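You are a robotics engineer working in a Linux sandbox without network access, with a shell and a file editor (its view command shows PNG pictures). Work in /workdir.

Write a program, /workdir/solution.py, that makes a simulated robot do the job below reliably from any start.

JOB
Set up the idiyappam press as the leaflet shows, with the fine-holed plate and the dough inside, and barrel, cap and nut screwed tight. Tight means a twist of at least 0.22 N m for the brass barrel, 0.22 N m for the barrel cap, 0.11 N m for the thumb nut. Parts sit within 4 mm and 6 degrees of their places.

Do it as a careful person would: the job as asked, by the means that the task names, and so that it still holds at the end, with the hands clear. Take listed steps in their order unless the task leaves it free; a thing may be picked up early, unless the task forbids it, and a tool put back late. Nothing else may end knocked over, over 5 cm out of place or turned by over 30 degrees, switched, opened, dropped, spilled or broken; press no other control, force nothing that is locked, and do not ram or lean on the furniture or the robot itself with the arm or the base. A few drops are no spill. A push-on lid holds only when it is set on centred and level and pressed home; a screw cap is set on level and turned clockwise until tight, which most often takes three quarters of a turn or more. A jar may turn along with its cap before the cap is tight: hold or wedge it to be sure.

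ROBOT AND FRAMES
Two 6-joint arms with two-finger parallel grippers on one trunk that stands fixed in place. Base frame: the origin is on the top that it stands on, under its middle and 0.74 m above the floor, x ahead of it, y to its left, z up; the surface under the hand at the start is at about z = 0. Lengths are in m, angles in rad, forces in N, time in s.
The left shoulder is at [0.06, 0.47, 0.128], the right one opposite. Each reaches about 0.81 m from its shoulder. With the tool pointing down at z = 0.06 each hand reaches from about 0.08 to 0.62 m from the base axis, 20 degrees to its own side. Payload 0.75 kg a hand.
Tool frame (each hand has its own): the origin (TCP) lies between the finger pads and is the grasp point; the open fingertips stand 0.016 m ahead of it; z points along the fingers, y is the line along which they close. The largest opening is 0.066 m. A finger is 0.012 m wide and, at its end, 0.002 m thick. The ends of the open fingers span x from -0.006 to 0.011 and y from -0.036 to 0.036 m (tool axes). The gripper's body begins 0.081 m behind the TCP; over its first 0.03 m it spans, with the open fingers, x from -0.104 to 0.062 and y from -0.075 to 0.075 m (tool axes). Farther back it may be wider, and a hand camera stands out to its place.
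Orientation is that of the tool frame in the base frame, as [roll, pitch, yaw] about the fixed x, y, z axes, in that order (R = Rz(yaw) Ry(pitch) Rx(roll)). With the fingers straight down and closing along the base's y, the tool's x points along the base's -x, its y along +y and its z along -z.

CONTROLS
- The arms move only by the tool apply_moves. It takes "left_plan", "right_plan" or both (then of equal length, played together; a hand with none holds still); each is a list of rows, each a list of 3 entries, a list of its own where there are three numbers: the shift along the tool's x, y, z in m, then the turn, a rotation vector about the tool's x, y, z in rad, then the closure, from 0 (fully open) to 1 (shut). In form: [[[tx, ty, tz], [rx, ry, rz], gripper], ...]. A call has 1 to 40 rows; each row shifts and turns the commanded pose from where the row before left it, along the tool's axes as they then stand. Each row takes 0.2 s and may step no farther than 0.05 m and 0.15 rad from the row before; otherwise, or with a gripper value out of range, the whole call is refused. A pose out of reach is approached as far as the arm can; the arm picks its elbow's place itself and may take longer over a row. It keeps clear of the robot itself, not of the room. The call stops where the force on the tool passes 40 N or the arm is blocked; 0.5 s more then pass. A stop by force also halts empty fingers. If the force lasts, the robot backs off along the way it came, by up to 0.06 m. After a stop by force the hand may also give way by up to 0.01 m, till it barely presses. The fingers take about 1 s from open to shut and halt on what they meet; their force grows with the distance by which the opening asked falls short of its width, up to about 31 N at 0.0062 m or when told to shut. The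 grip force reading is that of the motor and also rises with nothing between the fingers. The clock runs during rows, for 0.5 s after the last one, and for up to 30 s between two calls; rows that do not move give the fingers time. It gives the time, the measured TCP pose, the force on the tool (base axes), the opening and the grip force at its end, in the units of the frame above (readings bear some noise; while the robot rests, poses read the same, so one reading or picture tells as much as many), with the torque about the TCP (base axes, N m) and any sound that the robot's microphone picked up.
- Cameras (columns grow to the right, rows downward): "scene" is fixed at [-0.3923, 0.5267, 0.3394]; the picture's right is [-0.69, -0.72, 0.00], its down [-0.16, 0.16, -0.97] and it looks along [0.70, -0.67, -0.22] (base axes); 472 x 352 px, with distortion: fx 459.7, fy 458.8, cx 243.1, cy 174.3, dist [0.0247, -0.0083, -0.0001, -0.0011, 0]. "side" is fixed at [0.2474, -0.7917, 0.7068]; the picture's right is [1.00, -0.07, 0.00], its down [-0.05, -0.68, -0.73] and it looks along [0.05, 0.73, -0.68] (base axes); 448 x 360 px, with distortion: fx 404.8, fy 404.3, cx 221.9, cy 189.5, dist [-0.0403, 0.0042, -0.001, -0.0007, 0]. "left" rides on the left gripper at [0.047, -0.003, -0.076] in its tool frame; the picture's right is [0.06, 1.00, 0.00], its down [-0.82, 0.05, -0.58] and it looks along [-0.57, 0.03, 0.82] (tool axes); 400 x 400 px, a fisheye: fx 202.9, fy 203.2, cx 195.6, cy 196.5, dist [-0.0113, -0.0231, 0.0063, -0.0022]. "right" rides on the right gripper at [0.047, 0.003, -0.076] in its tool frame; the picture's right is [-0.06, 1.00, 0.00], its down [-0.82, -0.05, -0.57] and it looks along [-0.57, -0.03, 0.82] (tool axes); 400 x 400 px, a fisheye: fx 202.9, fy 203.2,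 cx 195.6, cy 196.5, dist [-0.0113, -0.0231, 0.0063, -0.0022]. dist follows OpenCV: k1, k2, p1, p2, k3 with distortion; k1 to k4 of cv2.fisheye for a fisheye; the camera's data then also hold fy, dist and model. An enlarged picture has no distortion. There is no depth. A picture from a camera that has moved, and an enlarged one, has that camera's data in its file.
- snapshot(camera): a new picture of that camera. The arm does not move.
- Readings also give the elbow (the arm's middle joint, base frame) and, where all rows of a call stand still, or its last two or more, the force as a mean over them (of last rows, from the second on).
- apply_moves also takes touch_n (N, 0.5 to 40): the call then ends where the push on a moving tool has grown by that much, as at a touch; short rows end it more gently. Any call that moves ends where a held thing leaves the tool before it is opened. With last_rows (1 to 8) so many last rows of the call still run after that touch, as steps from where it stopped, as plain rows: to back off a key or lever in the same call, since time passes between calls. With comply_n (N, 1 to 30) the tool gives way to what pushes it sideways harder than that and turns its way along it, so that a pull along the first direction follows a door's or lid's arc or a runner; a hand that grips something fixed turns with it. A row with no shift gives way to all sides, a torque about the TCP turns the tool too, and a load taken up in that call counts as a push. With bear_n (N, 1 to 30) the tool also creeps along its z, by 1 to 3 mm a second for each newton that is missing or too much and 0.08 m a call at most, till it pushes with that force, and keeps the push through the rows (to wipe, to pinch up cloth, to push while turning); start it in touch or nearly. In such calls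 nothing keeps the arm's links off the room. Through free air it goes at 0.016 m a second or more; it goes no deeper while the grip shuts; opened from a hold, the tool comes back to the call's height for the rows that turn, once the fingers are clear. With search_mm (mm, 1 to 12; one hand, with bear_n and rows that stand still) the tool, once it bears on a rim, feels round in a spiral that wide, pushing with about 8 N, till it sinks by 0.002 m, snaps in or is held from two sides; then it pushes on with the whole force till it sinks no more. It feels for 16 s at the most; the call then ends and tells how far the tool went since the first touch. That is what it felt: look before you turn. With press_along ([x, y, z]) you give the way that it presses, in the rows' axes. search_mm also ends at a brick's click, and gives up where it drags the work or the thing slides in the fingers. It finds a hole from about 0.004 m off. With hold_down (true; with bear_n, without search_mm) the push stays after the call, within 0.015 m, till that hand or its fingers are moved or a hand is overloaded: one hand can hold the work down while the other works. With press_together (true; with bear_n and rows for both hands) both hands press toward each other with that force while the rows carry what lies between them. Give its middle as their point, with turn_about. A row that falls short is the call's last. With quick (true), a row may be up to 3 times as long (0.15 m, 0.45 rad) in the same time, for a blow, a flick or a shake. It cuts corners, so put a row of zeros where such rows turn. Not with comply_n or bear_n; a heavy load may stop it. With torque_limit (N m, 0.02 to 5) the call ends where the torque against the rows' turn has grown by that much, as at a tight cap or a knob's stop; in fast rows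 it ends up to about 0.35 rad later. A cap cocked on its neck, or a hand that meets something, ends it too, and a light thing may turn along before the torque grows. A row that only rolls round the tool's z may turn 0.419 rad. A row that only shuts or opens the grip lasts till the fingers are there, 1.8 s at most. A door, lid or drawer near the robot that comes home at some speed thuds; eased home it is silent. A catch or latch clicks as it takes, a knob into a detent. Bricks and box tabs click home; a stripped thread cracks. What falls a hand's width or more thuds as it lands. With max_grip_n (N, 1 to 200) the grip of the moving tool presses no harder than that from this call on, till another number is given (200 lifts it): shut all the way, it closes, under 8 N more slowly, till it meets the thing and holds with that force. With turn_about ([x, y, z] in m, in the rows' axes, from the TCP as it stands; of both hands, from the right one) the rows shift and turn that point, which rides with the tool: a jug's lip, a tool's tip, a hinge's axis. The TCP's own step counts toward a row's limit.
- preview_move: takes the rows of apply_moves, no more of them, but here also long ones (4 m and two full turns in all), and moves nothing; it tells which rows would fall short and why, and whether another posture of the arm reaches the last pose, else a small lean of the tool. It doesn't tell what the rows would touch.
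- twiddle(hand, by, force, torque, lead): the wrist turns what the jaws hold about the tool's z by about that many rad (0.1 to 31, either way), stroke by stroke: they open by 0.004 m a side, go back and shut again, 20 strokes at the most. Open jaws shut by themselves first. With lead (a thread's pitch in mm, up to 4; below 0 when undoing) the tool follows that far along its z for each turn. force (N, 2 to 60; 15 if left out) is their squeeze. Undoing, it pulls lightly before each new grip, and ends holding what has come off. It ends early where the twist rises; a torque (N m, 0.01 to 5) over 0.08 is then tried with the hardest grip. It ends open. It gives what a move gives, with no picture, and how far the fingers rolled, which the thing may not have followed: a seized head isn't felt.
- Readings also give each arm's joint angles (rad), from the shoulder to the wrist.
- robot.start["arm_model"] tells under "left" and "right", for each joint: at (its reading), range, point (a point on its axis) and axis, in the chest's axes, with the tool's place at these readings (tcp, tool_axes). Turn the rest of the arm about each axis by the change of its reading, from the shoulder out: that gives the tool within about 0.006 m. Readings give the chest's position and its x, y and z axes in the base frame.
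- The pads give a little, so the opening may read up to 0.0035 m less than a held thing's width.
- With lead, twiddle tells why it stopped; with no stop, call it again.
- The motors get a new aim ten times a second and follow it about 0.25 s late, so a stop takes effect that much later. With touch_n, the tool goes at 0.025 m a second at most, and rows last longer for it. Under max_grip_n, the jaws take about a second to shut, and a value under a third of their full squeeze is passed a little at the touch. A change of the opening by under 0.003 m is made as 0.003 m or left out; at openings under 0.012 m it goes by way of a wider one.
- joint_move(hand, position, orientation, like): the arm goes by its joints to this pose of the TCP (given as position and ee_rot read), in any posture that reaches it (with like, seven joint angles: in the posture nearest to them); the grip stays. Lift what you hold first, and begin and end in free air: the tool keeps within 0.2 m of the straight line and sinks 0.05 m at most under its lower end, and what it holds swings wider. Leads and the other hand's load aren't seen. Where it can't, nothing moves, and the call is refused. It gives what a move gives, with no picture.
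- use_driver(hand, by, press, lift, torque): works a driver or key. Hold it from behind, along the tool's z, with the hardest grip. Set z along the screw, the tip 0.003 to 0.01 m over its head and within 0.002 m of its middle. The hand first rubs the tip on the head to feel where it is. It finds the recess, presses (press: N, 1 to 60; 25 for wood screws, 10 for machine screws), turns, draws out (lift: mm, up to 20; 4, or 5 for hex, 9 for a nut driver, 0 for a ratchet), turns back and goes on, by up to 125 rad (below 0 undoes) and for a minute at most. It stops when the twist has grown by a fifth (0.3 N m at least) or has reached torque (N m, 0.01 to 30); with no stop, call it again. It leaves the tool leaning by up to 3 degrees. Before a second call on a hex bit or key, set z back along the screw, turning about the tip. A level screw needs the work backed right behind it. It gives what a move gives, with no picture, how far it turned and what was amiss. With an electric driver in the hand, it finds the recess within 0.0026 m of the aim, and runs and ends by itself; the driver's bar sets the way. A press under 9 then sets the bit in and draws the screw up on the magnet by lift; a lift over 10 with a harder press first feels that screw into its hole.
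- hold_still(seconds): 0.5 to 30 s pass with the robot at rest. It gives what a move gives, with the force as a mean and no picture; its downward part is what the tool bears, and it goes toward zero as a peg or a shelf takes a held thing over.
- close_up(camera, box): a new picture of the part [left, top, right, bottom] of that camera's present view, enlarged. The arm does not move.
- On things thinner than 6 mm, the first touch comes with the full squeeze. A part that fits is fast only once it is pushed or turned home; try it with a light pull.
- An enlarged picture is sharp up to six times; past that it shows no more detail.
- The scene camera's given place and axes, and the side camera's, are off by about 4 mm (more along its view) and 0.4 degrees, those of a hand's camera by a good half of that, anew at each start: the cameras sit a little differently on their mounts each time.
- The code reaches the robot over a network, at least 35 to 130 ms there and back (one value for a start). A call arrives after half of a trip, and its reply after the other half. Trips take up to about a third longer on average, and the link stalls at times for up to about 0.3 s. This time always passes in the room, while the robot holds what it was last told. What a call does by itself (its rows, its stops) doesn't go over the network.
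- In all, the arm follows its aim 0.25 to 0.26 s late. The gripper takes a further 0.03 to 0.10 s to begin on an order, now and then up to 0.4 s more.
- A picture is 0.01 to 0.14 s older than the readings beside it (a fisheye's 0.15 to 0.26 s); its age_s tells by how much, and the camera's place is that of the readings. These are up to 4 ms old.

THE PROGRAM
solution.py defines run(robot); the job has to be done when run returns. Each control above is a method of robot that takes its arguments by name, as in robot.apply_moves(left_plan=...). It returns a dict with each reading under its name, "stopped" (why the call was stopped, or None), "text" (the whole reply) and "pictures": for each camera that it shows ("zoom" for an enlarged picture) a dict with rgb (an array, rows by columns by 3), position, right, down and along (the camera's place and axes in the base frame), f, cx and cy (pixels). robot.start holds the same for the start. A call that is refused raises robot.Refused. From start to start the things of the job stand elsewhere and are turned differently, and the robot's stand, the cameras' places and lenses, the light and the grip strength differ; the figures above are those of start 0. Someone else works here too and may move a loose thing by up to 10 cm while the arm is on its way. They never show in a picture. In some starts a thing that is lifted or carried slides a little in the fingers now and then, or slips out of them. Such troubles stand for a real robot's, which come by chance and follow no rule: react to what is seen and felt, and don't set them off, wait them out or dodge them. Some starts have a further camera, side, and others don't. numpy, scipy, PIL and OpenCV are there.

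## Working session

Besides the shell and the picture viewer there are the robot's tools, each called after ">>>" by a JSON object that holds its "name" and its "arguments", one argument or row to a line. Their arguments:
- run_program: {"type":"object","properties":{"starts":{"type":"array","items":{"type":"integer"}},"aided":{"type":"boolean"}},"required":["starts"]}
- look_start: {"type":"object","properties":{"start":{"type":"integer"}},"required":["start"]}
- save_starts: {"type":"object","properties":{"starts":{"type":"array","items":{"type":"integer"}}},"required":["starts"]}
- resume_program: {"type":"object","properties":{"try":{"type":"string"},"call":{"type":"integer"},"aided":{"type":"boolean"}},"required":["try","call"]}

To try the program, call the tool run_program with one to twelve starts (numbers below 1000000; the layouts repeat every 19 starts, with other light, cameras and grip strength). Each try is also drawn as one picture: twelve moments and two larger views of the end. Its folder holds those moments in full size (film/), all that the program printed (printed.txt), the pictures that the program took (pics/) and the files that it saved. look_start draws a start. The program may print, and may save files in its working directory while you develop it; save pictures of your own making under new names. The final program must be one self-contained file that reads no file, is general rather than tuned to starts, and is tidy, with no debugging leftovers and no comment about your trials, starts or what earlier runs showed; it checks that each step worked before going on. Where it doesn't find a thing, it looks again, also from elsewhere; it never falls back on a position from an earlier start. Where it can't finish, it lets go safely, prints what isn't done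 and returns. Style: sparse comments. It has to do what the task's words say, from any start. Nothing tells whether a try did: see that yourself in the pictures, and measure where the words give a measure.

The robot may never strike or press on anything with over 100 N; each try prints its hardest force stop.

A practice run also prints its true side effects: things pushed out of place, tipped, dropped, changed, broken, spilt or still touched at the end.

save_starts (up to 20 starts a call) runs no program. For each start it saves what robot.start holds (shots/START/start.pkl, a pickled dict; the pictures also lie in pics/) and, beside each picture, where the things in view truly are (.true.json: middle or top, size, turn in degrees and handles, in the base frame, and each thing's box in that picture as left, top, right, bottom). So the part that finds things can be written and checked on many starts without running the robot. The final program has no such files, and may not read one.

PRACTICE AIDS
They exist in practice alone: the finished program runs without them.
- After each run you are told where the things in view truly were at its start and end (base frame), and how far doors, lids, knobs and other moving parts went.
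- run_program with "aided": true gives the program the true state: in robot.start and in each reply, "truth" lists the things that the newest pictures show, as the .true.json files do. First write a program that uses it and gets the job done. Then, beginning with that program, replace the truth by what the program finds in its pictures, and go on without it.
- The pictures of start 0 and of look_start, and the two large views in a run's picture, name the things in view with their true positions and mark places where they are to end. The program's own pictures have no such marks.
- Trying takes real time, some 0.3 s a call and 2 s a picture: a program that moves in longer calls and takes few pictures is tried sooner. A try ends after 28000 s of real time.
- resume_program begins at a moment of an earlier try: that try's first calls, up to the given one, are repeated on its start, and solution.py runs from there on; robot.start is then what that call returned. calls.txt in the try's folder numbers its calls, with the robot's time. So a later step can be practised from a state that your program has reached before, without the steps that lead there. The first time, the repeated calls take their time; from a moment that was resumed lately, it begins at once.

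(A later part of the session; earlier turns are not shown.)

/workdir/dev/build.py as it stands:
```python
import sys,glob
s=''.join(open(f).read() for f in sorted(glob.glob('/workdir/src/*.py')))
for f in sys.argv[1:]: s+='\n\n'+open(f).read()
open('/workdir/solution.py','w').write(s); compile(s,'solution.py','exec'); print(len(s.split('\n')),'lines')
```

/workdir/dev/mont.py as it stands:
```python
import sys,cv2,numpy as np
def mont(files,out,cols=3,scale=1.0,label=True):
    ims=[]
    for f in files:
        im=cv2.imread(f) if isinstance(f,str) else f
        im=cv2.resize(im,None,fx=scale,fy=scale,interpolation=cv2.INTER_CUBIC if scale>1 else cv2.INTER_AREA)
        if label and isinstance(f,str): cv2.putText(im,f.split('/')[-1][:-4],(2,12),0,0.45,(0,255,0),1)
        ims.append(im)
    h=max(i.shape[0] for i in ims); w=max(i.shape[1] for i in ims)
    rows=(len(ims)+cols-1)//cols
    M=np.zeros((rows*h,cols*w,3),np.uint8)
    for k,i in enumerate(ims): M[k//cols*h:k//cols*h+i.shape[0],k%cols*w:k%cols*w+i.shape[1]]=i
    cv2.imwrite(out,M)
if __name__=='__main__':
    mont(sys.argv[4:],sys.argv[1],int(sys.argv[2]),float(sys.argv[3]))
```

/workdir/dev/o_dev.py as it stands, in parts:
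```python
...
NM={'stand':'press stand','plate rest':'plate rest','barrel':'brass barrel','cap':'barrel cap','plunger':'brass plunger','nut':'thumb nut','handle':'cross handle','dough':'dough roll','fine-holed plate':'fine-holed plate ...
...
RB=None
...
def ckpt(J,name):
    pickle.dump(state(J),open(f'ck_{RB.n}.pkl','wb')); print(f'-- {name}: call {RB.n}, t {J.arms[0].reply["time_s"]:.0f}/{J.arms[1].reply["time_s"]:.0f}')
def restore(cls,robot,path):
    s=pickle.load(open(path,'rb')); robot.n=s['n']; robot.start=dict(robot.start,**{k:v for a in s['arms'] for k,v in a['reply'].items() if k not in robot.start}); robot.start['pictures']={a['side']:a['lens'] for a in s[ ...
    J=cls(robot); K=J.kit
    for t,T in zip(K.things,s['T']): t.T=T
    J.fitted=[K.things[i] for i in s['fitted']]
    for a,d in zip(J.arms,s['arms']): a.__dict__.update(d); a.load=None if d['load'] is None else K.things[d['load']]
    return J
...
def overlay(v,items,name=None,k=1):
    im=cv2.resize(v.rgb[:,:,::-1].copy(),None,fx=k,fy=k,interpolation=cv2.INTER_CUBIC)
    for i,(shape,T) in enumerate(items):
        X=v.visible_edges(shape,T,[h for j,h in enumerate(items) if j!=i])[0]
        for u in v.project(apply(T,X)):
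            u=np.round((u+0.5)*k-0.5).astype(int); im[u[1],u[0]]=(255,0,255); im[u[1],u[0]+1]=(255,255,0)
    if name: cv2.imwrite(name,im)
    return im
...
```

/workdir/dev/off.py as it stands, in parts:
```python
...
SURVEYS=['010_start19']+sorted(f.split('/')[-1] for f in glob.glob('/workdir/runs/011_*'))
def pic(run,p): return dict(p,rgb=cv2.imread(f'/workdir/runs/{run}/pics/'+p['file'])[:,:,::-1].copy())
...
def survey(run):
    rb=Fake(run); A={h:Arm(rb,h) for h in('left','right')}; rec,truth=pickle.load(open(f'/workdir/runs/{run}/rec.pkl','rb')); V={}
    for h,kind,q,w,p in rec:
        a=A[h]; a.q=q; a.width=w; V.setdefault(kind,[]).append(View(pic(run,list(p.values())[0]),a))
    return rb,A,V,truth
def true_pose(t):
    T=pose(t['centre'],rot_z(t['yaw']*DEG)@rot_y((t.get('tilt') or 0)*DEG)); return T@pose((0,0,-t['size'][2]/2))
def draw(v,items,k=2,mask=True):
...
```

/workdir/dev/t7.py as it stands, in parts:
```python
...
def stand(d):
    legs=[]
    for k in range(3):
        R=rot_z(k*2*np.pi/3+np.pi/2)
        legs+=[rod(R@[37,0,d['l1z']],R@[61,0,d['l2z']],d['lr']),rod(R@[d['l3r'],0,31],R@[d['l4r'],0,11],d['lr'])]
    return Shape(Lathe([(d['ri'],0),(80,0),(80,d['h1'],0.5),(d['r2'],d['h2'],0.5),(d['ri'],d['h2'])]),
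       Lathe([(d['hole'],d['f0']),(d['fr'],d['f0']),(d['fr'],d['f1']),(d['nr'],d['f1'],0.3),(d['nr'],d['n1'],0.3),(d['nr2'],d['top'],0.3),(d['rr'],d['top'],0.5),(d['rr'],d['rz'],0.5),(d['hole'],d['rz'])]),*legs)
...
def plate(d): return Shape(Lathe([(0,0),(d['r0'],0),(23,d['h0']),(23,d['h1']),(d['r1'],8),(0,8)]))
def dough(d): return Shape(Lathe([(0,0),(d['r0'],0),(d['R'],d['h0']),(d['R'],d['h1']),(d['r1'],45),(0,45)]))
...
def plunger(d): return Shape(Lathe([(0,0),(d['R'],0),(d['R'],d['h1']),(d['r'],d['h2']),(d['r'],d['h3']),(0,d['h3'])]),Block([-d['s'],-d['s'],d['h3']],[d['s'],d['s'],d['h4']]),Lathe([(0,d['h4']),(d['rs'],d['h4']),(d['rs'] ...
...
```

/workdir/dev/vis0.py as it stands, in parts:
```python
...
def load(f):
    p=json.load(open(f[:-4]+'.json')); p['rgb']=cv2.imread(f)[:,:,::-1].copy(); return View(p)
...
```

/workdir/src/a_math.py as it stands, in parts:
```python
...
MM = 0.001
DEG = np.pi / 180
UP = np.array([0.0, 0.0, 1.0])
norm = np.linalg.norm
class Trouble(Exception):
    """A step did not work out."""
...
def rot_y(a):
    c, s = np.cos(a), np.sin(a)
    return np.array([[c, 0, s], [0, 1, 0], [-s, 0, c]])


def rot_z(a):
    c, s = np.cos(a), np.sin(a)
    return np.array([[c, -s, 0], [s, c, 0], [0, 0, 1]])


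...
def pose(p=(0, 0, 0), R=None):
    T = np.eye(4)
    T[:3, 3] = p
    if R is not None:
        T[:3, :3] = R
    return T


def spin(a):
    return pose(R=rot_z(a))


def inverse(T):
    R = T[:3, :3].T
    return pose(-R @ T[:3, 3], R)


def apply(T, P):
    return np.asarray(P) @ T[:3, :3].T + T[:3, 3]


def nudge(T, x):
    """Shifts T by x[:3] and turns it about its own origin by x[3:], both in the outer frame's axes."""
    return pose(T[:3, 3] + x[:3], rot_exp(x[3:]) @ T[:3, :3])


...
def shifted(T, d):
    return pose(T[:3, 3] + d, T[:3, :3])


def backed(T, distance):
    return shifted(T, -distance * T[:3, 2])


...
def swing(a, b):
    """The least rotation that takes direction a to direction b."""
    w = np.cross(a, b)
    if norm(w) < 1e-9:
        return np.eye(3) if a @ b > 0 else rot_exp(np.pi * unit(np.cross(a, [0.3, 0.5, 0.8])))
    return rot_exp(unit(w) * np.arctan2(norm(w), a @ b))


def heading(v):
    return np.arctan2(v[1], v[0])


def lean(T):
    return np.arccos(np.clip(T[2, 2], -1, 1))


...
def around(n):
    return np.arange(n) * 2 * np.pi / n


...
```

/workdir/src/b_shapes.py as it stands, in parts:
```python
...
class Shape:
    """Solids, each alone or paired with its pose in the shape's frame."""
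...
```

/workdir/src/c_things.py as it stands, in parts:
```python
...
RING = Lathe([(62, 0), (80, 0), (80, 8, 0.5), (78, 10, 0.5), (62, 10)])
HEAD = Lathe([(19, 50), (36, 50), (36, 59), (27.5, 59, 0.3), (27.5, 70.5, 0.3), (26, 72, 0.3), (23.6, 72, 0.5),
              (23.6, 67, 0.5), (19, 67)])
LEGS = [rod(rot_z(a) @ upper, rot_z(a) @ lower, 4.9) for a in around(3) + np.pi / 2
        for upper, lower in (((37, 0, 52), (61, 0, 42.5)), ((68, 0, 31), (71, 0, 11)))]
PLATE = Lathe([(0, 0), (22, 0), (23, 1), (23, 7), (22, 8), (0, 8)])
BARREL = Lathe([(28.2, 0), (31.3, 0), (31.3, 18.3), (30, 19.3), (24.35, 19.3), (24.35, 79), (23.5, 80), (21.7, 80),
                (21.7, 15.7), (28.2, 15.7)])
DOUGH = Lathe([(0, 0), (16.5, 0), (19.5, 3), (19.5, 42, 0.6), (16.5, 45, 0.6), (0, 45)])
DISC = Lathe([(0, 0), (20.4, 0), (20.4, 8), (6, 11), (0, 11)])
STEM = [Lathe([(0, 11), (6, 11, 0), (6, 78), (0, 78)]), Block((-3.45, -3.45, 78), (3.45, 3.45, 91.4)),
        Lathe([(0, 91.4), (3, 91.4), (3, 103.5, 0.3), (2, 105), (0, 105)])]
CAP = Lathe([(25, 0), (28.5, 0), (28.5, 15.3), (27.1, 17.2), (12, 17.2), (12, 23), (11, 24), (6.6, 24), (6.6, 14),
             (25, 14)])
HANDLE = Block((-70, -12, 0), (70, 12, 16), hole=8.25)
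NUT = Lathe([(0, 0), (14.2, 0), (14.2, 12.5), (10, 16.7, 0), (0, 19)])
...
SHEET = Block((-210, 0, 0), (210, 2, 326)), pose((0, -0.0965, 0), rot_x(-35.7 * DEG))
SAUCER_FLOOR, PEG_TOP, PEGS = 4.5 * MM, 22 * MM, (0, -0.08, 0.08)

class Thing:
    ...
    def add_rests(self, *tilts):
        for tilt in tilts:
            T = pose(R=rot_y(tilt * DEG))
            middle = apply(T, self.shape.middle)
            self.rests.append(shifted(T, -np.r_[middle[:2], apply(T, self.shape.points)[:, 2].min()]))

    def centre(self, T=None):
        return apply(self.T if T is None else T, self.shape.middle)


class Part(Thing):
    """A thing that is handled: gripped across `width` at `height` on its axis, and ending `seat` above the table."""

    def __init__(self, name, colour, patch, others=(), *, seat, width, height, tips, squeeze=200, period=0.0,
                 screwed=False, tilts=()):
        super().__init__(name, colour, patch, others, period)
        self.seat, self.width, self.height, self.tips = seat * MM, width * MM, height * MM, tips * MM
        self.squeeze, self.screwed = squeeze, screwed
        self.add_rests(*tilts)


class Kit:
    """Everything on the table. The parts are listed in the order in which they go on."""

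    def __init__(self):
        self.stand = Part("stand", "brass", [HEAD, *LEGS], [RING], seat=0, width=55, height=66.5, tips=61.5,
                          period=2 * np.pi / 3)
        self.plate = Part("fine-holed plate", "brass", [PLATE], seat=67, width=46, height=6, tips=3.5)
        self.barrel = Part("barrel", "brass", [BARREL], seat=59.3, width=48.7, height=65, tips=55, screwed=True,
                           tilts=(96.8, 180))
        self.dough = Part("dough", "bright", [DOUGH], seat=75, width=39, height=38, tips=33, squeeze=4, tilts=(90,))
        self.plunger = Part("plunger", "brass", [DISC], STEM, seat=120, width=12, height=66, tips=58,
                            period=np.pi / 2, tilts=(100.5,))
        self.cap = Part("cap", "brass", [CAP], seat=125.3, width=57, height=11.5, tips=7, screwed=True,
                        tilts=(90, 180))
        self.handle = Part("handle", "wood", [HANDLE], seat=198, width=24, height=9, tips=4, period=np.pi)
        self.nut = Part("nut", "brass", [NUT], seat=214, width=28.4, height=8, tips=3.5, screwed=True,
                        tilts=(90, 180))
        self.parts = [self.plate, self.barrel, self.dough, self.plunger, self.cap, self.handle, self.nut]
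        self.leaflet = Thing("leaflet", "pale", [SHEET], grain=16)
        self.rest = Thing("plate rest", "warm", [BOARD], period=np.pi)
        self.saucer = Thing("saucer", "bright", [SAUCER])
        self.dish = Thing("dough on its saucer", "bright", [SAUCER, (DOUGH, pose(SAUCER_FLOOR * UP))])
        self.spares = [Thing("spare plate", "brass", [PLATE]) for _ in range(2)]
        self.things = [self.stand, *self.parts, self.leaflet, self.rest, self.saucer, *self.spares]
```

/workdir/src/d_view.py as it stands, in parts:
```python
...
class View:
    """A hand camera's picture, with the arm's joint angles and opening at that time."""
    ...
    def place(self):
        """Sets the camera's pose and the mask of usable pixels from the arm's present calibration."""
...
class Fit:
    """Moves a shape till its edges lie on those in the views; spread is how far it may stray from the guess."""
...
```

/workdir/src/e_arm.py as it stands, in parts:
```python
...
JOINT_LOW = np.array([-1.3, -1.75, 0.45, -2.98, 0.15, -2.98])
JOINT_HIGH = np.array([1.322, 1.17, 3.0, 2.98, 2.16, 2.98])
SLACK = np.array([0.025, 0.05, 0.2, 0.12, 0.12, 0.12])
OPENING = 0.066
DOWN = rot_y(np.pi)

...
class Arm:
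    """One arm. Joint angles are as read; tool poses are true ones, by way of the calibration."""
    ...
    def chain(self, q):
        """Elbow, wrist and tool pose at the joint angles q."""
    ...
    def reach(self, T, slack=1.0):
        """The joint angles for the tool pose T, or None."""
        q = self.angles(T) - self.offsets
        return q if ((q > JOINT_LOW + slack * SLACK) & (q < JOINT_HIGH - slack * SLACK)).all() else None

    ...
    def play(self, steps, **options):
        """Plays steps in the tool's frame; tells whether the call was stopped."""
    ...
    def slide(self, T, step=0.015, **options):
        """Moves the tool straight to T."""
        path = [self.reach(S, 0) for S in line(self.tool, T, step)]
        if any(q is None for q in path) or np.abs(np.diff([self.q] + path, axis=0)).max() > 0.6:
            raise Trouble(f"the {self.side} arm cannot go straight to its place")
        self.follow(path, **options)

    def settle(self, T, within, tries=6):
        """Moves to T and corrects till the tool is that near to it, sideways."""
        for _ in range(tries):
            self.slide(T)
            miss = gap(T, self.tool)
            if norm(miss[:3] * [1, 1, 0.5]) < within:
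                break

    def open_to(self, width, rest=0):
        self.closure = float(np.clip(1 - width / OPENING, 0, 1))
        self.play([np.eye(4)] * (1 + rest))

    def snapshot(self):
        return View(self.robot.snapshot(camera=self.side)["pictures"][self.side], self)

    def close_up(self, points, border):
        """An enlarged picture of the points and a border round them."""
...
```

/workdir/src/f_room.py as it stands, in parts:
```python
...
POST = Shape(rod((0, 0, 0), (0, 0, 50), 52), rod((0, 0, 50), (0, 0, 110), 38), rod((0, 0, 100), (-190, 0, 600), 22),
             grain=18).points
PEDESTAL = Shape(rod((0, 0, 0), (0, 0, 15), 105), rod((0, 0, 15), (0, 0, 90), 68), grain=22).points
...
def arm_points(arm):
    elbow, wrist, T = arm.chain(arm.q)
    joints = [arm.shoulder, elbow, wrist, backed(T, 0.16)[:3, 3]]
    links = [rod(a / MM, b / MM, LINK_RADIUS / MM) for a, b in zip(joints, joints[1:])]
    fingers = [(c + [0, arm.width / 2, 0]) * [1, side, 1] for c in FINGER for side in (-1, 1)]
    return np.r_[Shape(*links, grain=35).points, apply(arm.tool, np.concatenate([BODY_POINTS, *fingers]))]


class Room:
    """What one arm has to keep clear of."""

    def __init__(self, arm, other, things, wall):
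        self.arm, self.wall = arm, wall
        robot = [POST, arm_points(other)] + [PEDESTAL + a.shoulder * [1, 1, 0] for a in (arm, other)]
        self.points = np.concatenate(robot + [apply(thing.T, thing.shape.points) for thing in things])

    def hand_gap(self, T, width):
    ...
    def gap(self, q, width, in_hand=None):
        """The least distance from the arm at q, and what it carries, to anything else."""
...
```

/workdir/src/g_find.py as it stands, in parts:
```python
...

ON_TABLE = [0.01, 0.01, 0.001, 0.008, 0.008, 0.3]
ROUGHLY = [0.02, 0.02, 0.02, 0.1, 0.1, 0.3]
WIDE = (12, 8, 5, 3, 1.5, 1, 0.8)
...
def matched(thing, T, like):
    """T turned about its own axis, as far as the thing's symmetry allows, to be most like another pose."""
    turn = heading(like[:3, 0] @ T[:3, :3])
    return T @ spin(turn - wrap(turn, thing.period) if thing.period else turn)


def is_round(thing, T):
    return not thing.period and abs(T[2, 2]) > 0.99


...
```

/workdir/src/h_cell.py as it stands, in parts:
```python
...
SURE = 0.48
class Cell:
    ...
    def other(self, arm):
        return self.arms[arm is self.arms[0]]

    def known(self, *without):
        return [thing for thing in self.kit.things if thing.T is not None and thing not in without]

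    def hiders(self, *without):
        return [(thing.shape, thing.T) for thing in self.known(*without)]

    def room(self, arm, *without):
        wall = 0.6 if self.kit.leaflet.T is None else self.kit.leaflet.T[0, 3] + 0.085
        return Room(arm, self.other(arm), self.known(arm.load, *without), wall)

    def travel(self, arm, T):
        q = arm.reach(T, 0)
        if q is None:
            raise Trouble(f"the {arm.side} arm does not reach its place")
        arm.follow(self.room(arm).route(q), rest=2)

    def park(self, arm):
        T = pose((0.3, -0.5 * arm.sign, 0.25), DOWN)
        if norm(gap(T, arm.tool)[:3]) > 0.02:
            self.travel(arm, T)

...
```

```bash
cd /workdir && python3 - <<'E'
s=open('/workdir/src/c_things.py').read()
a=s.index('class Part(Thing)'); b=s.index('        self.parts = [')
s=s[:a]+'''class Part(Thing):
    """A thing that is handled; it ends `seat` above the table.

    It is gripped across `width` at `height` on its axis, with the fingertips down to `tips`, and put on with
    the hand leaning by `slant` degrees at the most.
    """

    def __init__(self, name, colour, patch, others=(), *, seat, width, height, tips, slant=0, squeeze=200,
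                 period=0.0, tilts=()):
        super().__init__(name, colour, patch, others, period)
        self.seat, self.width, self.height, self.tips = seat * MM, width * MM, height * MM, tips * MM
        self.slant, self.squeeze = slant * DEG, squeeze
        self.opening = min(OPENING, self.width + 22 * MM)
        self.length = self.shape.points[:, 2].max()
        self.add_rests(*tilts)

    def grip(self, turn, tilt):
        """The tool's pose in the part's frame."""
        height, depth = self.height, FINGER_REACH - (self.height - self.tips)
        if abs(tilt) > 40 * DEG:
            height, depth = min(height, 0.56 * self.length), min(depth + 2 * MM, 11 * MM)
        beside = 3 * MM if self.slant or tilt else 0
        return spin(turn) @ pose(height * UP, rot_y(np.pi + tilt)) @ pose((-beside, 0, -depth))


class Kit:
    """Everything on the table. The parts are listed in the order in which they go on."""

    def __init__(self):
        self.stand = Part("stand", "brass", [HEAD, *LEGS], [RING], seat=0, width=55, height=66.5, tips=61.5,
                          slant=30, period=2 * np.pi / 3)
        self.plate = Part("fine-holed plate", "brass", [PLATE], seat=67, width=46, height=6, tips=3.5, slant=15)
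        self.barrel = Part("barrel", "brass", [BARREL], seat=59.3, width=48.7, height=65, tips=55, tilts=(96.8, 180))
        self.dough = Part("dough", "bright", [DOUGH], seat=75, width=39, height=36, tips=30, slant=30, squeeze=4,
                          tilts=(90,))
        self.plunger = Part("plunger", "brass", [DISC], STEM, seat=120, width=12, height=66, tips=58, slant=30,
                            period=np.pi / 2, tilts=(100.5,))
        self.cap = Part("cap", "brass", [CAP], seat=125.3, width=57, height=11.5, tips=7, tilts=(90, 180))
        self.handle = Part("handle", "wood", [HANDLE], seat=198, width=24, height=9, tips=4, slant=30, period=np.pi)
        self.nut = Part("nut", "brass", [NUT], seat=214, width=28.4, height=8, tips=3.5, tilts=(90, 180))
'''+s[b:]
s=s.replace("SAUCER_FLOOR, PEG_TOP","OPENING, FINGER_REACH = 0.066, 0.016\nSAUCER_FLOOR, PEG_TOP",1)
open('/workdir/src/c_things.py','w').write(s)
s=open('/workdir/src/e_arm.py').read()
s=s.replace("OPENING = 0.066\n","")
s=s.replace('''    def snapshot(self):''','''    def shut(self, force):
        self.closure = 1.0
        self.play([np.eye(4)] * 3, max_grip_n=force)

    def snapshot(self):''')
open('/workdir/src/e_arm.py','w').write(s)
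s=open('/workdir/src/f_room.py').read()
s=s.replace('''    def __init__(self, arm, other, things, wall):
        self.arm, self.wall = arm, wall
        robot = [POST, arm_points(other)] + [PEDESTAL + a.shoulder * [1, 1, 0] for a in (arm, other)]
''','''    def __init__(self, arm, others, things, wall):
        self.arm, self.wall = arm, wall
        robot = [POST, *map(arm_points, others)] + [PEDESTAL + arm.shoulder * [1, side, 0] for side in (-1, 1)]
''')
open('/workdir/src/f_room.py','w').write(s)
s=open('/workdir/src/h_cell.py').read()
s=s.replace('''    def room(self, arm, *without):''','''    def room(self, arm, *without, alone=False):''').replace("Room(arm, self.other(arm), self.known","Room(arm, [] if alone else [self.other(arm)], self.known")
open('/workdir/src/h_cell.py','w').write(s)
s=open('/workdir/src/g_find.py').read()
s=s.replace("ON_TABLE = [0.01, 0.01, 0.001, 0.008, 0.008, 0.3]","ON_TABLE = [0.01, 0.01, 0.0001, 0.002, 0.002, 0.3]")
open('/workdir/src/g_find.py','w').write(s)
E
cat > src/i_plan.py <<'E'


# ---------------------------------------------------------------- choosing grips

APPROACH, LIFT = 0.06, 0.04
TILTS = np.arange(-11, 13) * 15 * DEG


def strain(q):
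    """A cost that grows as joints come near their limits."""
    margin = np.minimum(q - JOINT_LOW, JOINT_HIGH - q) / SLACK
    return float(np.exp(-margin / 1.5).sum())


def grips(part, T):
    """Grips on the part at T, with their tilts, that have the fingers closing level and pointing down."""
    up = T[2, :3]
    if part.period == np.pi:
        turns = [0, np.pi]
    else:
        turns = around(24) if abs(up[2]) > 0.95 else heading(up) + around(2)
    for turn, tilt in itertools.product(turns, TILTS):
        if np.sin(tilt) * (up[0] * np.cos(turn) + up[1] * np.sin(turn)) + np.cos(tilt) * up[2] > 0.48:
            yield tilt, part.grip(turn, tilt)


def holds(part, T, rooms, above=LIFT, slant=np.pi):
    """For each arm and tilt, the cost and the pose of the best grip on the part at T."""
    best = {}
    for room in rooms:
        arm, options = room.arm, []
        for tilt, G in grips(part, T):
            tool = T @ G
            q = arm.reach(tool) if abs(tilt) < slant + 0.01 else None
            if q is not None:
                near = [arm.reach(S, 0.5) for S in (backed(tool, APPROACH), shifted(tool, above * UP))]
                if all(p is not None and np.abs(p - q).max() < 1 for p in near):
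                    slope = np.arccos(-tool[2, 2].clip(-1, 1))
                    options.append((strain(q) + 0.3 * strain(near[1]) + slope + slope ** 2, tilt, G, q, near[0]))
        for cost, tilt, G, q, before in sorted(options, key=lambda option: option[0]):
            if cost < best.get((arm, tilt), (np.inf,))[0]:
                clear = min(room.gap(q, part.opening), room.gap(before, part.opening))
                cost += 1.5 * np.exp(-clear / 0.006)
                if clear > 2.5 * MM and cost < best.get((arm, tilt), (np.inf,))[0]:
                    best[arm, tilt] = cost, G
    return best


def free_spots(part, room):
    """Places on the table, well apart, where the part can be put down for a new grip."""
    low = room.points[room.points[:, 2] < 0.1, :2]
    grid = np.mgrid[0.1:0.47:0.01, -0.34:0.35:0.01].reshape(2, -1).T
    space = KDTree(low).query(grid)[0] - norm(part.shape.points[:, :2], axis=1).max()
    spots = []
    for i in np.argsort(-np.minimum(space, 0.05) + 0.05 * np.abs(grid[:, 1])):
        if space[i] > 0.015 and len(spots) < 16 and all(norm(grid[i] - spot) > 0.06 for spot in spots):
            spots.append(grid[i])
    return spots


def next_hop(part, goals, rooms):
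    """The arm and grip for taking the part now, and where to put it down (None: it can go straight on).

    goals holds a cost for each arm and tilt with which the part can be put on.
    """
    here = holds(part, part.T, rooms)
    onward = {key: (cost, None) for key, cost in goals.items()}
    stops = []
    for rests in ([], part.rests[:1], part.rests[1:2]):
        for spot, rest in itertools.product(free_spots(part, rooms[0]) if rests else [], rests):
            for turn in around(1 if rest[2, 2] > 0.99 and part.period != np.pi else 6):
                T = pose((*spot, 0)) @ spin(turn) @ rest
                stops.append((T, holds(part, T, rooms)))
        for _, (T, there) in itertools.product(range(2), stops):
            rest_cost = min((there[key][0] + onward[key][0] for key in there if key in onward), default=np.inf)
            for key, (cost, G) in there.items():
                total = cost + rest_cost + 2 + norm(T[:2, 3] - part.T[:2, 3])
                if total < onward.get(key, (np.inf,))[0]:
                    onward[key] = total, (T, G)
        ways = [(here[key][0] + onward[key][0], i, key) for i, key in enumerate(here) if key in onward]
        if ways:
            key = min(ways)[2]
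            return key[0], here[key][1], onward[key][1]
    raise Trouble(f"neither hand can take the {part.name}")
E
cat > src/j_job.py <<'E'


# ---------------------------------------------------------------- the job

IN_HAND = [0.004, 0.001, 0.004, 0.015, 0.1, 0.1]


class Job(Cell):
    def top(self):
        return max(thing.T[2, 3] + thing.length for thing in [self.kit.stand, *self.fitted])

    def seats(self, part):
        """The poses that the part may have on the press."""
        if part is self.kit.handle:
            return [pose(self.kit.stand.T[:3, 3] + part.seat * UP, rot_z(heading(self.kit.plunger.T[:, 0]) + a))
                    for a in around(2) / 2]
        return [self.kit.stand.T @ pose(part.seat * UP)]

    def goals(self, part):
        rooms = [self.room(arm, part, self.kit.stand, *self.fitted, alone=True) for arm in self.arms]
        costs = {}
        for T in self.seats(part):
            for key, (cost, _) in holds(part, T, rooms, self.top() + 0.012 - part.seat, part.slant).items():
                costs[key] = min(cost, costs.get(key, np.inf))
        return costs

    def look_at(self, arm, thing, spread=ON_TABLE):
        view = arm.close_up(apply(thing.T, thing.shape.points), 0.012)
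        fit = Fit([view], thing.shape, thing.T, spread, self.hiders(thing), WIDE)
        note("look", view, thing, fit)
        if fit.quality > SURE:
            thing.T = fit.T
        return fit.quality > SURE

    def look_in_hand(self, arm):
        part = arm.load
        view = arm.close_up(apply(part.T, part.shape.points), 0.006)
        fit = Fit([view], part.shape, part.T, [0.003, 0.003, 0.002, 0.05, 0.05, 0.2], blurs=WIDE)
        note("hand", view, part, fit)
        if fit.quality > SURE:
            part.T, arm.in_hand = fit.T, inverse(view.tool) @ fit.T

    def pick(self, arm, part, G):
        self.park(self.other(arm))
        arm.open_to(part.opening)
        self.travel(arm, backed(part.T @ G, APPROACH))
        for distance in (0.025, 0):
            before = part.T
            if not self.look_at(arm, part):
                raise Trouble(f"the {part.name} is not where it was")
            if is_round(part, part.T):
                part.T = matched(part, part.T, before)
            arm.slide(backed(part.T @ G, distance), rest=2)
        arm.settle(part.T @ G, 1.2 * MM)
        note("grip", arm, part, part.T @ G)
        arm.shut(part.squeeze)
        if not -5 * MM < arm.width - part.width < 2.5 * MM:
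            raise Trouble(f"the {part.name} is not between the fingers")
        arm.in_hand = inverse(arm.tool) @ part.T
        arm.in_hand[1, 3] -= apply(arm.in_hand, part.height * UP)[1]
        arm.load = part
        arm.slide(shifted(arm.tool, LIFT * UP), rest=2)
        self.look_in_hand(arm)

    def let_go(self, arm):
        part, arm.load, arm.in_hand = arm.load, None, None
        arm.open_to(part.opening, rest=1)
        arm.slide(backed(arm.tool, APPROACH), rest=2)

    def put_down(self, arm, T, G):
        part = arm.load
        goal = T @ G @ arm.in_hand
        goal = pose(T[:3, 3], swing(goal[:3, 2], T[:3, 2]) @ goal[:3, :3])
        self.travel(arm, shifted(goal, LIFT * UP) @ inverse(arm.in_hand))
        self.look_in_hand(arm)
        goal = matched(part, goal, part.T)
        arm.slide(shifted(goal, -1 * MM * UP) @ inverse(arm.in_hand), rest=1)
        self.let_go(arm)
        part.T = goal
        self.look_at(arm, part)

    def fetch(self, part):
        """Gets the part into a hand, held so that it can be put on."""
        for _ in range(4):
            rooms = [self.room(arm, part, alone=True) for arm in self.arms]
            arm, G, stop = next_hop(part, self.goals(part), rooms)
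            note("hop", arm, part, G, stop)
            self.pick(arm, part, G)
            if stop is None:
                return arm
            self.put_down(arm, *stop)
        raise Trouble(f"no good grip was found on the {part.name}")

    def hover(self, arm, part):
        """The best tool pose for holding the part at its seat."""
        room, options = self.room(arm), []
        rise = self.top() + 0.012 - part.seat
        for T in self.seats(part):
            for turn in around(2 if part is self.kit.handle else 24):
                tool = T @ spin(turn) @ inverse(arm.in_hand)
                above = shifted(tool, rise * UP)
                for side in (-1, 1):
                    look = shifted(above, -(0.045 * above[:3, 0] + 0.028 * side * above[:3, 1]) * [1, 1, 0])
                    qs = [arm.reach(S, 0.3) for S in (tool, above, look)]
                    if all(q is not None for q in qs) and np.ptp(qs, axis=0).max() < 1:
                        clear = min(room.hand_gap(S, arm.width) for S in (above, look))
                        options.append((sum(map(strain, qs)) + 0.1 * abs(qs[0][5]) + 3 * np.exp(-clear / 0.006),
                                        len(options), T @ spin(turn), look))
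        if not options:
            raise Trouble(f"the {arm.side} hand cannot bring the {part.name} over the press")
        return min(options)[2:]
E
cat >> dev/o_dev.py <<'E'
IMS=[]
def note(kind,*a):
    if kind in('look','hand','press'):
        v,t,f=a; d=gap(f.T,t.T); W=RB.truth.get(NM.get(t.name)); e='' if W is None else ((t.centre(f.T)-W['centre'])*1e3).round(1)
        print(f' {kind} {t.name[:7]} q{f.quality:.2f} d',(d*[1e3,1e3,1e3,57,57,57]).round(1),'err',e,f'#{RB.n}')
        overlay(v,[(t.shape,f.T)],f'v{RB.n:03d}_{kind}.png')
    elif kind=='grip':
        arm,t,T=a; print(' grip miss',(gap(T,arm.tool)*[1e3,1e3,1e3,57,57,57]).round(1))
    elif kind=='hop':
        arm,t,G,stop=a; print('hop',t.name,arm.side,'tilt',round(np.arccos(np.clip(-G[2,2],-1,1))/DEG),None if stop is None else (stop[0][:2,3],round(lean(stop[0])/DEG)))
    else: print(kind,*a)
def rd(arm):
    r=arm.reply; s=arm.side; return f"F{np.array(r[s+'_ft_force'])} M{np.array(r[s+'_moment'])} w{arm.width*1e3:.1f} g{r[s+'_grip_force']} stop={r['stopped']}"
E
cat > dev/o_b.py <<'E'
def go(robot):
    J=restore(Job,robot,'/workdir/runs/012_start0/ck_58.pkl'); K=J.kit
    for t in J.known(K.plate,K.dough,K.saucer,*K.spares): t.T[2,3]-=apply(t.T,t.shape.points)[:,2].min()
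    for t in (K.plate,*K.spares): t.T[2,3]=PEG_TOP
    K.dough.T[2,3]=SAUCER_FLOOR
    part=K.plate; arm=J.fetch(part); print(rd(arm)); ckpt(J,'plate in hand')
    T,look=J.hover(arm,part); J.travel(arm,look); J.look_in_hand(arm); S=K.stand.T; J.look_at(arm,K.stand); T=K.stand.T@inverse(S)@T
    tool=T@inverse(arm.in_hand)
    arm.settle(shifted(tool,9*MM*UP),0.5*MM); print('hover miss',gap(T,part.T)[:3]*1e3,rd(arm)); ckpt(J,'hover')
    arm.slide(shifted(tool,1*MM*UP),step=0.002,rest=2,free=False); print('down miss',gap(T,part.T)[:3]*1e3,rd(arm))
    J.look_in_hand(arm)
    J.let_go(arm); part.T=T; J.fitted.append(part); J.look_at(arm,part,ROUGHLY); J.look_at(arm,K.stand); ckpt(J,'plate on')
E
python3 dev/build.py dev/o_dev.py dev/o_b.py
```

```text
1357 lines
```

>>> {"name": "resume_program", "arguments": {
  "try": "012_start0",
  "call": 58,
  "aided": true
}}

```text
start 0: the program ran to its end; ended at 124 s after 3 calls; force stops 0; side effects: none; picture: runs/013_start0/film.png
truly, at the start (base frame, m): press stand middle [0.288, -0.08, 0.036], turned -119.0 degrees; fine-holed plate middle [0.416, 0.177, 0.026], turned -92.0 degrees; dough roll middle [0.211, 0.283, 0.027], turned -58.0 degrees; brass plunger middle [0.253, -0.29, 0.053], turned 158.0 degrees; cross handle middle [0.437, -0.178, 0.008], turned -89.0 degrees; brass barrel middle [0.24, 0.124, 0.029], turned 37.0 degrees; barrel cap middle [0.287, -0.397, 0.012], turned 59.0 degrees; thumb nut middle [0.536, -0.312, 0.01], turned -102.0 degrees; slotted plate middle [0.413, 0.097, 0.026], turned -62.0 degrees; plate rest middle [0.416, 0.177, 0.011], turned -92.0 degrees; star plate middle [0.418, 0.257, 0.026], turned -92.0 degrees; leaflet middle [0.645, -0.022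, 0.133], turned -84.0 degrees; steel saucer middle [0.211, 0.283, 0.006], turned -58.0 degrees
truly, at the end (base frame, m): press stand middle [0.288, -0.08, 0.036], turned -119.0 degrees; fine-holed plate middle [0.416, 0.177, 0.026], turned -92.0 degrees; dough roll middle [0.211, 0.283, 0.027], turned -58.0 degrees; brass plunger middle [0.253, -0.29, 0.053], turned 158.0 degrees; cross handle middle [0.437, -0.178, 0.008], turned -89.0 degrees; brass barrel middle [0.24, 0.124, 0.029], turned 37.0 degrees; barrel cap middle [0.287, -0.397, 0.012], turned 59.0 degrees; thumb nut middle [0.536, -0.312, 0.01], turned -102.0 degrees; plate rest middle [0.416, 0.177, 0.011], turned -92.0 degrees; star plate middle [0.418, 0.257, 0.026], turned -92.0 degrees; slotted plate middle [0.413, 0.097, 0.026], turned -62.0 degrees; steel saucer middle [0.211, 0.283, 0.006], turned -58.0 degrees; leaflet middle [0.645, -0.022, 0.133], turned -84.0 degrees; steel canister middle [0.69, 0.52, 0.068], turned -76.0 degrees
hop fine-holed plate left tilt 15 None
 look fine-ho q0.20 d [ 0.7  2.   0.   0.   0.1 -2.4] err [0.8 1.6 0. ] #61
Traceback (most recent call last):
  File "solution.py", line 1327, in run
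    try: go(RB)
         ~~^^^^
  File "solution.py", line 1350, in go
    part=K.plate; arm=J.fetch(part); print(rd(arm)); ckpt(J,'plate in hand')
                      ~~~~~~~^^^^^^
  File "solution.py", line 1245, in fetch
    self.pick(arm, part, G)
    ~~~~~~~~~^^^^^^^^^^^^^^
  File "solution.py", line 1207, in pick
    raise Trouble(f"the {part.name} is not where it was")
<run_path>.Trouble: the fine-holed plate is not where it was
```

```bash
cd /workdir && ls runs/013_start0 runs/013_start0/pics; cat runs/013_start0/calls.txt | tail -5
```

```text
runs/013_start0:
calls.txt
film
film.png
log.pkl
pics
printed.txt
solution.py
v061_look.png

runs/013_start0/pics:
074_zoom.json
074_zoom.png
079_zoom.json
079_zoom.png
57 114.2 s apply_moves
58 114.3 s close_up
59 115.5 s apply_moves
60 124.0 s apply_moves
61 124.1 s close_up
```

View /workdir/runs/013_start0/v061_look.png

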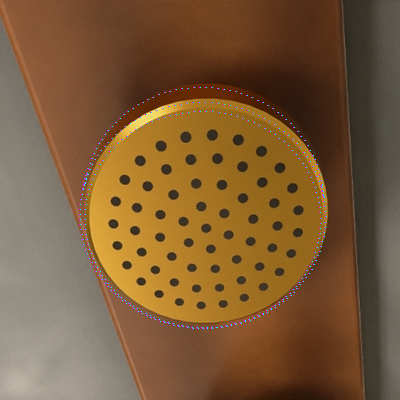

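```bash
cd /workdir && cat > dev/t19.py <<'E'
exec(open('/workdir/dev/off.py').read())
cal=pickle.load(open('/workdir/dev/cal011.pkl','rb')); S=Shape(RING,HEAD,*LEGS); ALL={}
for run in SURVEYS:
    rb,A,V,truth=survey(run); W0=true_pose(truth['press stand']); obs=[]
    for h,a in A.items(): a.offsets,a.mount,M0=cal[run,h]
    for v in V['stand']:
        v.place(); f=Fit([v],S,W0,ROUGHLY,blurs=WIDE)
        if f.quality>0.55: obs.append((v,inverse(v.T)@f.T,f))
    M0={h:cal[run,h][2] for h in A}
    def res(x,raw=False):
        W=nudge(W0,np.r_[x[24:26],x[28],0,0,x[26]]); R=[]
        for v,C,f in obs:
            y=x[:12] if v.arm.side=='left' else x[12:24]; C=pose(C[:3,3]*(1+x[27]),C[:3,:3])
            e=gap(v.arm.chain(v.q+y[:6])[2]@nudge(M0[v.arm.side],y[6:])@C,W)
            R.append(e if raw else np.linalg.solve(np.linalg.cholesky(np.linalg.inv(f.information)*4+np.diag([0.0003**2]*3+[0.002**2]*3)),e))
        return np.array(R) if raw else np.r_[np.concatenate(R),x[:24]/np.tile([0.012,0.012,0.012,0.04,0.03,0.05]+[0.003]*3+[0.005]*3,2),x[27]/0.05,x[28]/0.01]
    s=least_squares(res,np.zeros(29),loss='soft_l1',x_scale=0.01); x=s.x; e=res(x,True); sd=np.sqrt(np.diag(np.linalg.inv(s.jac.T@s.jac)))
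    print(run,len(obs),'rms',np.sqrt((e**2).mean(0))[:3]*1e3,'stand',x[24:26]*1e3,'scale%%%.2f+-%.2f z %.1f+-%.1f'%(x[27]*100,sd[27]*100,x[28]*1e3,sd[28]*1e3),'mount z',x[[8,20]]*1e3,'q2',x[[1,13]]/DEG,'q3',x[[2,14]]/DEG)
    if run==SURVEYS[1]:
        mont([draw(v,[(S,v.T@C)],2,False) for v,C,f in obs[:2]],'/tmp/m.png',2,1)
E
python3 dev/t19.py
```

```text
010_start19 16 rms [0.19 0.17 0.28] stand [ 0.98 -0.43] scale%-0.06+-0.49 z -0.9+-0.9 mount z [ 2.75 -1.65] q2 [0.34 0.14] q3 [0.18 0.41]
011_start20 16 rms [0.2  0.13 0.27] stand [1.2  2.46] scale%-0.20+-0.43 z 1.7+-0.7 mount z [0.73 1.39] q2 [0.25 0.08] q3 [-0.25 -0.64]
011_start22 16 rms [0.22 0.16 0.27] stand [ 1.25 -1.01] scale%-0.41+-0.47 z 2.0+-0.8 mount z [-2.   -1.42] q2 [ 0.02 -0.06] q3 [-0.27 -0.19]
011_start23 16 rms [0.26 0.16 0.25] stand [-4.97  1.09] scale%-0.02+-0.50 z 1.1+-0.9 mount z [-1.54 -0.15] q2 [0.33 0.11] q3 [ 0.16 -0.2 ]
011_start24 16 rms [0.32 0.27 0.47] stand [10.78  0.14] scale%-0.05+-0.56 z 3.0+-1.0 mount z [-3.13 -2.88] q2 [-0.19  0.07] q3 [-0.14 -0.7 ]
011_start26 16 rms [0.28 0.22 0.26] stand [ 2.68 -1.02] scale%0.14+-0.54 z 0.1+-0.7 mount z [ 1.34 -3.6 ] q2 [0.66 0.33] q3 [-0.54 -0.02]
011_start29 16 rms [0.2  0.18 0.17] stand [0.71 0.43] scale%-0.13+-0.44 z 0.6+-0.7 mount z [ 2.06 -2.39] q2 [0.04 0.33] q3 [-0.11 -0.31]
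011_start30 16 rms [0.29 0.19 0.24] stand [-0.06  1.64] scale%0.03+-0.51 z 0.6+-0.9 mount z [1.46 3.92] q2 [0.17 0.25] q3 [ 0.09 -0.17]
011_start34 16 rms [0.26 0.2  0.22] stand [-0.78  3.26] scale%0.17+-0.47 z 0.6+-0.8 mount z [0.55 0.08] q2 [ 0.19 -0.18] q3 [ 0.38 -0.34]
011_start37 16 rms [0.23 0.18 0.23] stand [-0.74  1.58] scale%-0.33+-0.47 z 0.5+-1.1 mount z [-1.23  0.64] q2 [-0.11  0.06] q3 [ 0.06 -0.13]
```

View /tmp/m.png

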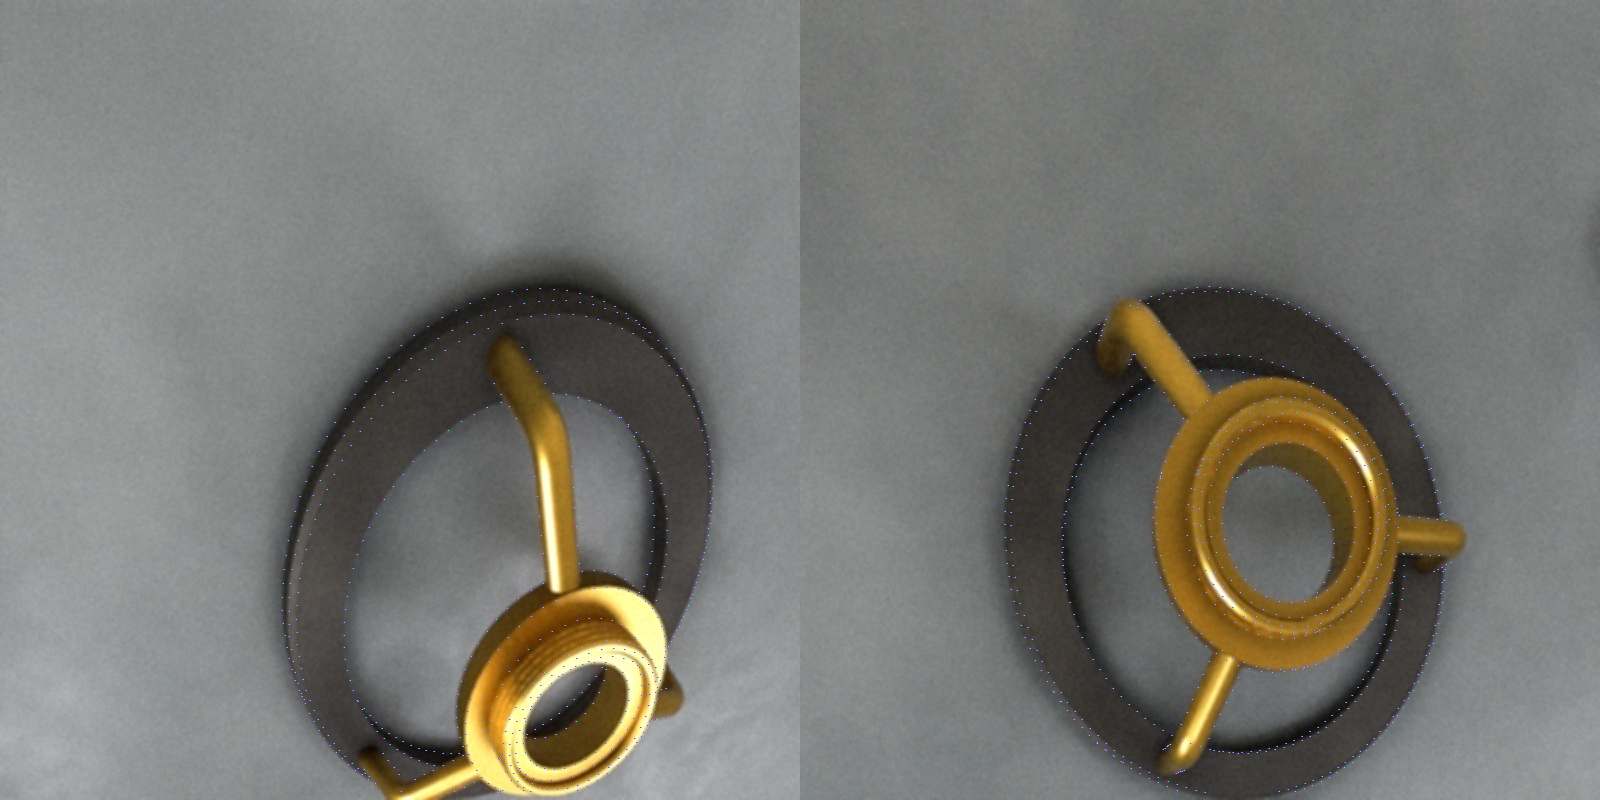

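```bash
cd /workdir && cat >> dev/off.py <<'E'
class Dummy:
    def __init__(s,start): s.start=start
def load(run,ck):
    """views of a dev run, by call number"""
    s=pickle.load(open('/workdir/runs/'+ck,'rb')); log=pickle.load(open(f'/workdir/runs/{run}/log.pkl','rb')); A={}
    for d in s['arms']:
        a=Arm.__new__(Arm); a.__dict__.update(d); a.load=None; A[d['side']]=a
    V={}
    for n,k,r in log:
        for h,a in A.items():
            if h+'_position' in r: a.note(r)
        if n in('close_up','snapshot'): V[r['call']]=View(pic(run,list(r['pictures'].values())[0]),A[k['camera']])
    K=Kit()
    for t,T in zip(K.things,s['T']): t.T=T
    return V,K,A,log
E
cat > dev/t20.py <<'E'
exec(open('/workdir/dev/off.py').read())
V,K,A,log=load('013_start0','012_start0/ck_58.pkl'); v=V[61]; print(v.eye,v.focal,v.middle,v.tool[:3,3])
T=pose((0.416,0.177,0.022))
f=Fit([v],K.plate.shape,T,ROUGHLY[:3]+[0.01,0.01,0.01],blurs=WIDE); print(f.quality,f.T[:3,3]*1e3)
g=Fit([v],K.rest.shape,K.rest.T,ROUGHLY,[(K.plate.shape,f.T)],blurs=WIDE); print(g.quality,g.T[:3,3]*1e3,lean(g.T)/DEG)
mont([draw(v,[(K.plate.shape,f.T),(K.rest.shape,g.T)],3,False)],'/tmp/m.png',1,1)
for n,k,r in log: print(n,r['call'],r.get('left_position'),r['text'][:100])
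E
python3 dev/t20.py
```

```text
[0.43 0.25 0.16] [747. 747.] [202.5 494.3] [0.42 0.19 0.1 ]
0.7967058130403468 [417.5  178.25  19.96]
0.8204084174193962 [417.39 176.6   -6.74] 2.066075117194217
start 0 [0.2921, 0.0885, 0.1843] 1.98 times; it has an f, cx and cy of its own
apply_moves 59 [0.292, 0.0886, 0.1843] time_s: 115.5
left_position: [0.292, 0.0886, 0.1843]
left_ee_rot: [2.607, -0.477, -0.861]
left_ft_fo
apply_moves 60 [0.417, 0.1923, 0.1021] time_s: 124.0
left_position: [0.417, 0.1923, 0.1021]
left_ee_rot: [3.136, 0.274, 1.308]
left_ft_forc
close_up 61 None 3.68 times; it has an f, cx and cy of its own
```

View /tmp/m.png

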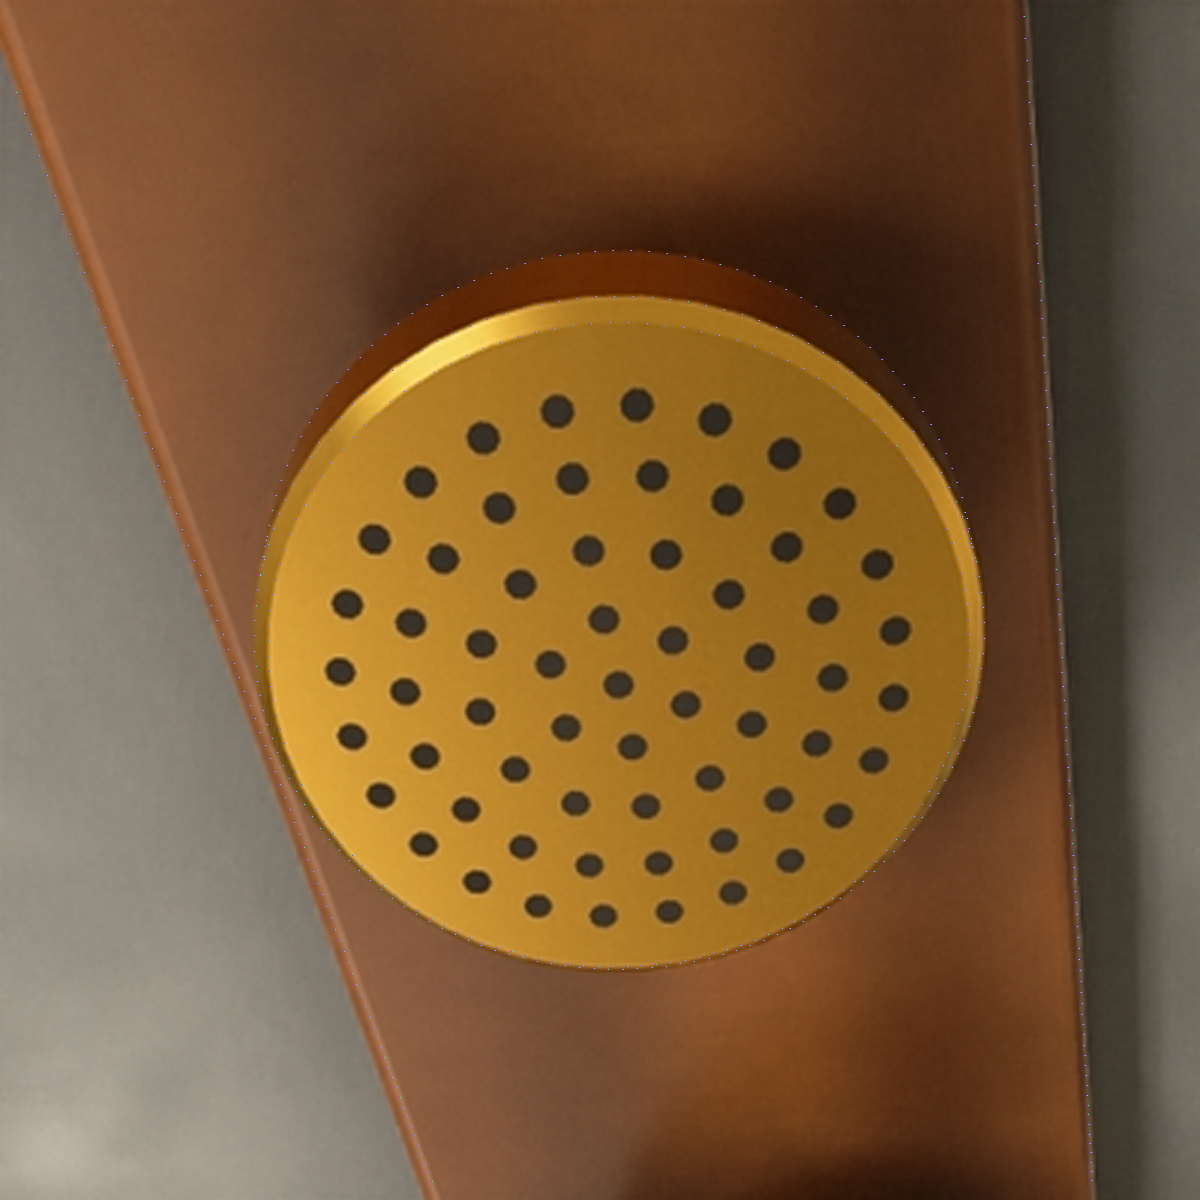

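```bash
cd /workdir && python3 - <<'E'
s=open('/workdir/src/g_find.py').read()
s=s.replace("ROUGHLY = ","NEAR_BY = [0.008, 0.008, 0.003, 0.015, 0.015, 0.3]\nROUGHLY = ")
open('/workdir/src/g_find.py','w').write(s)
s=open('/workdir/src/j_job.py').read()
s=s.replace("spread=ON_TABLE):","spread=NEAR_BY):")
s=s.replace('''        note("grip", arm, part, part.T @ G)
''','''        note("grip", arm, part, part.T @ G)
        self.look_at(arm, part)
''')
open('/workdir/src/j_job.py','w').write(s)
E
python3 dev/build.py dev/o_dev.py dev/o_b.py
```

```text
1359 lines
```

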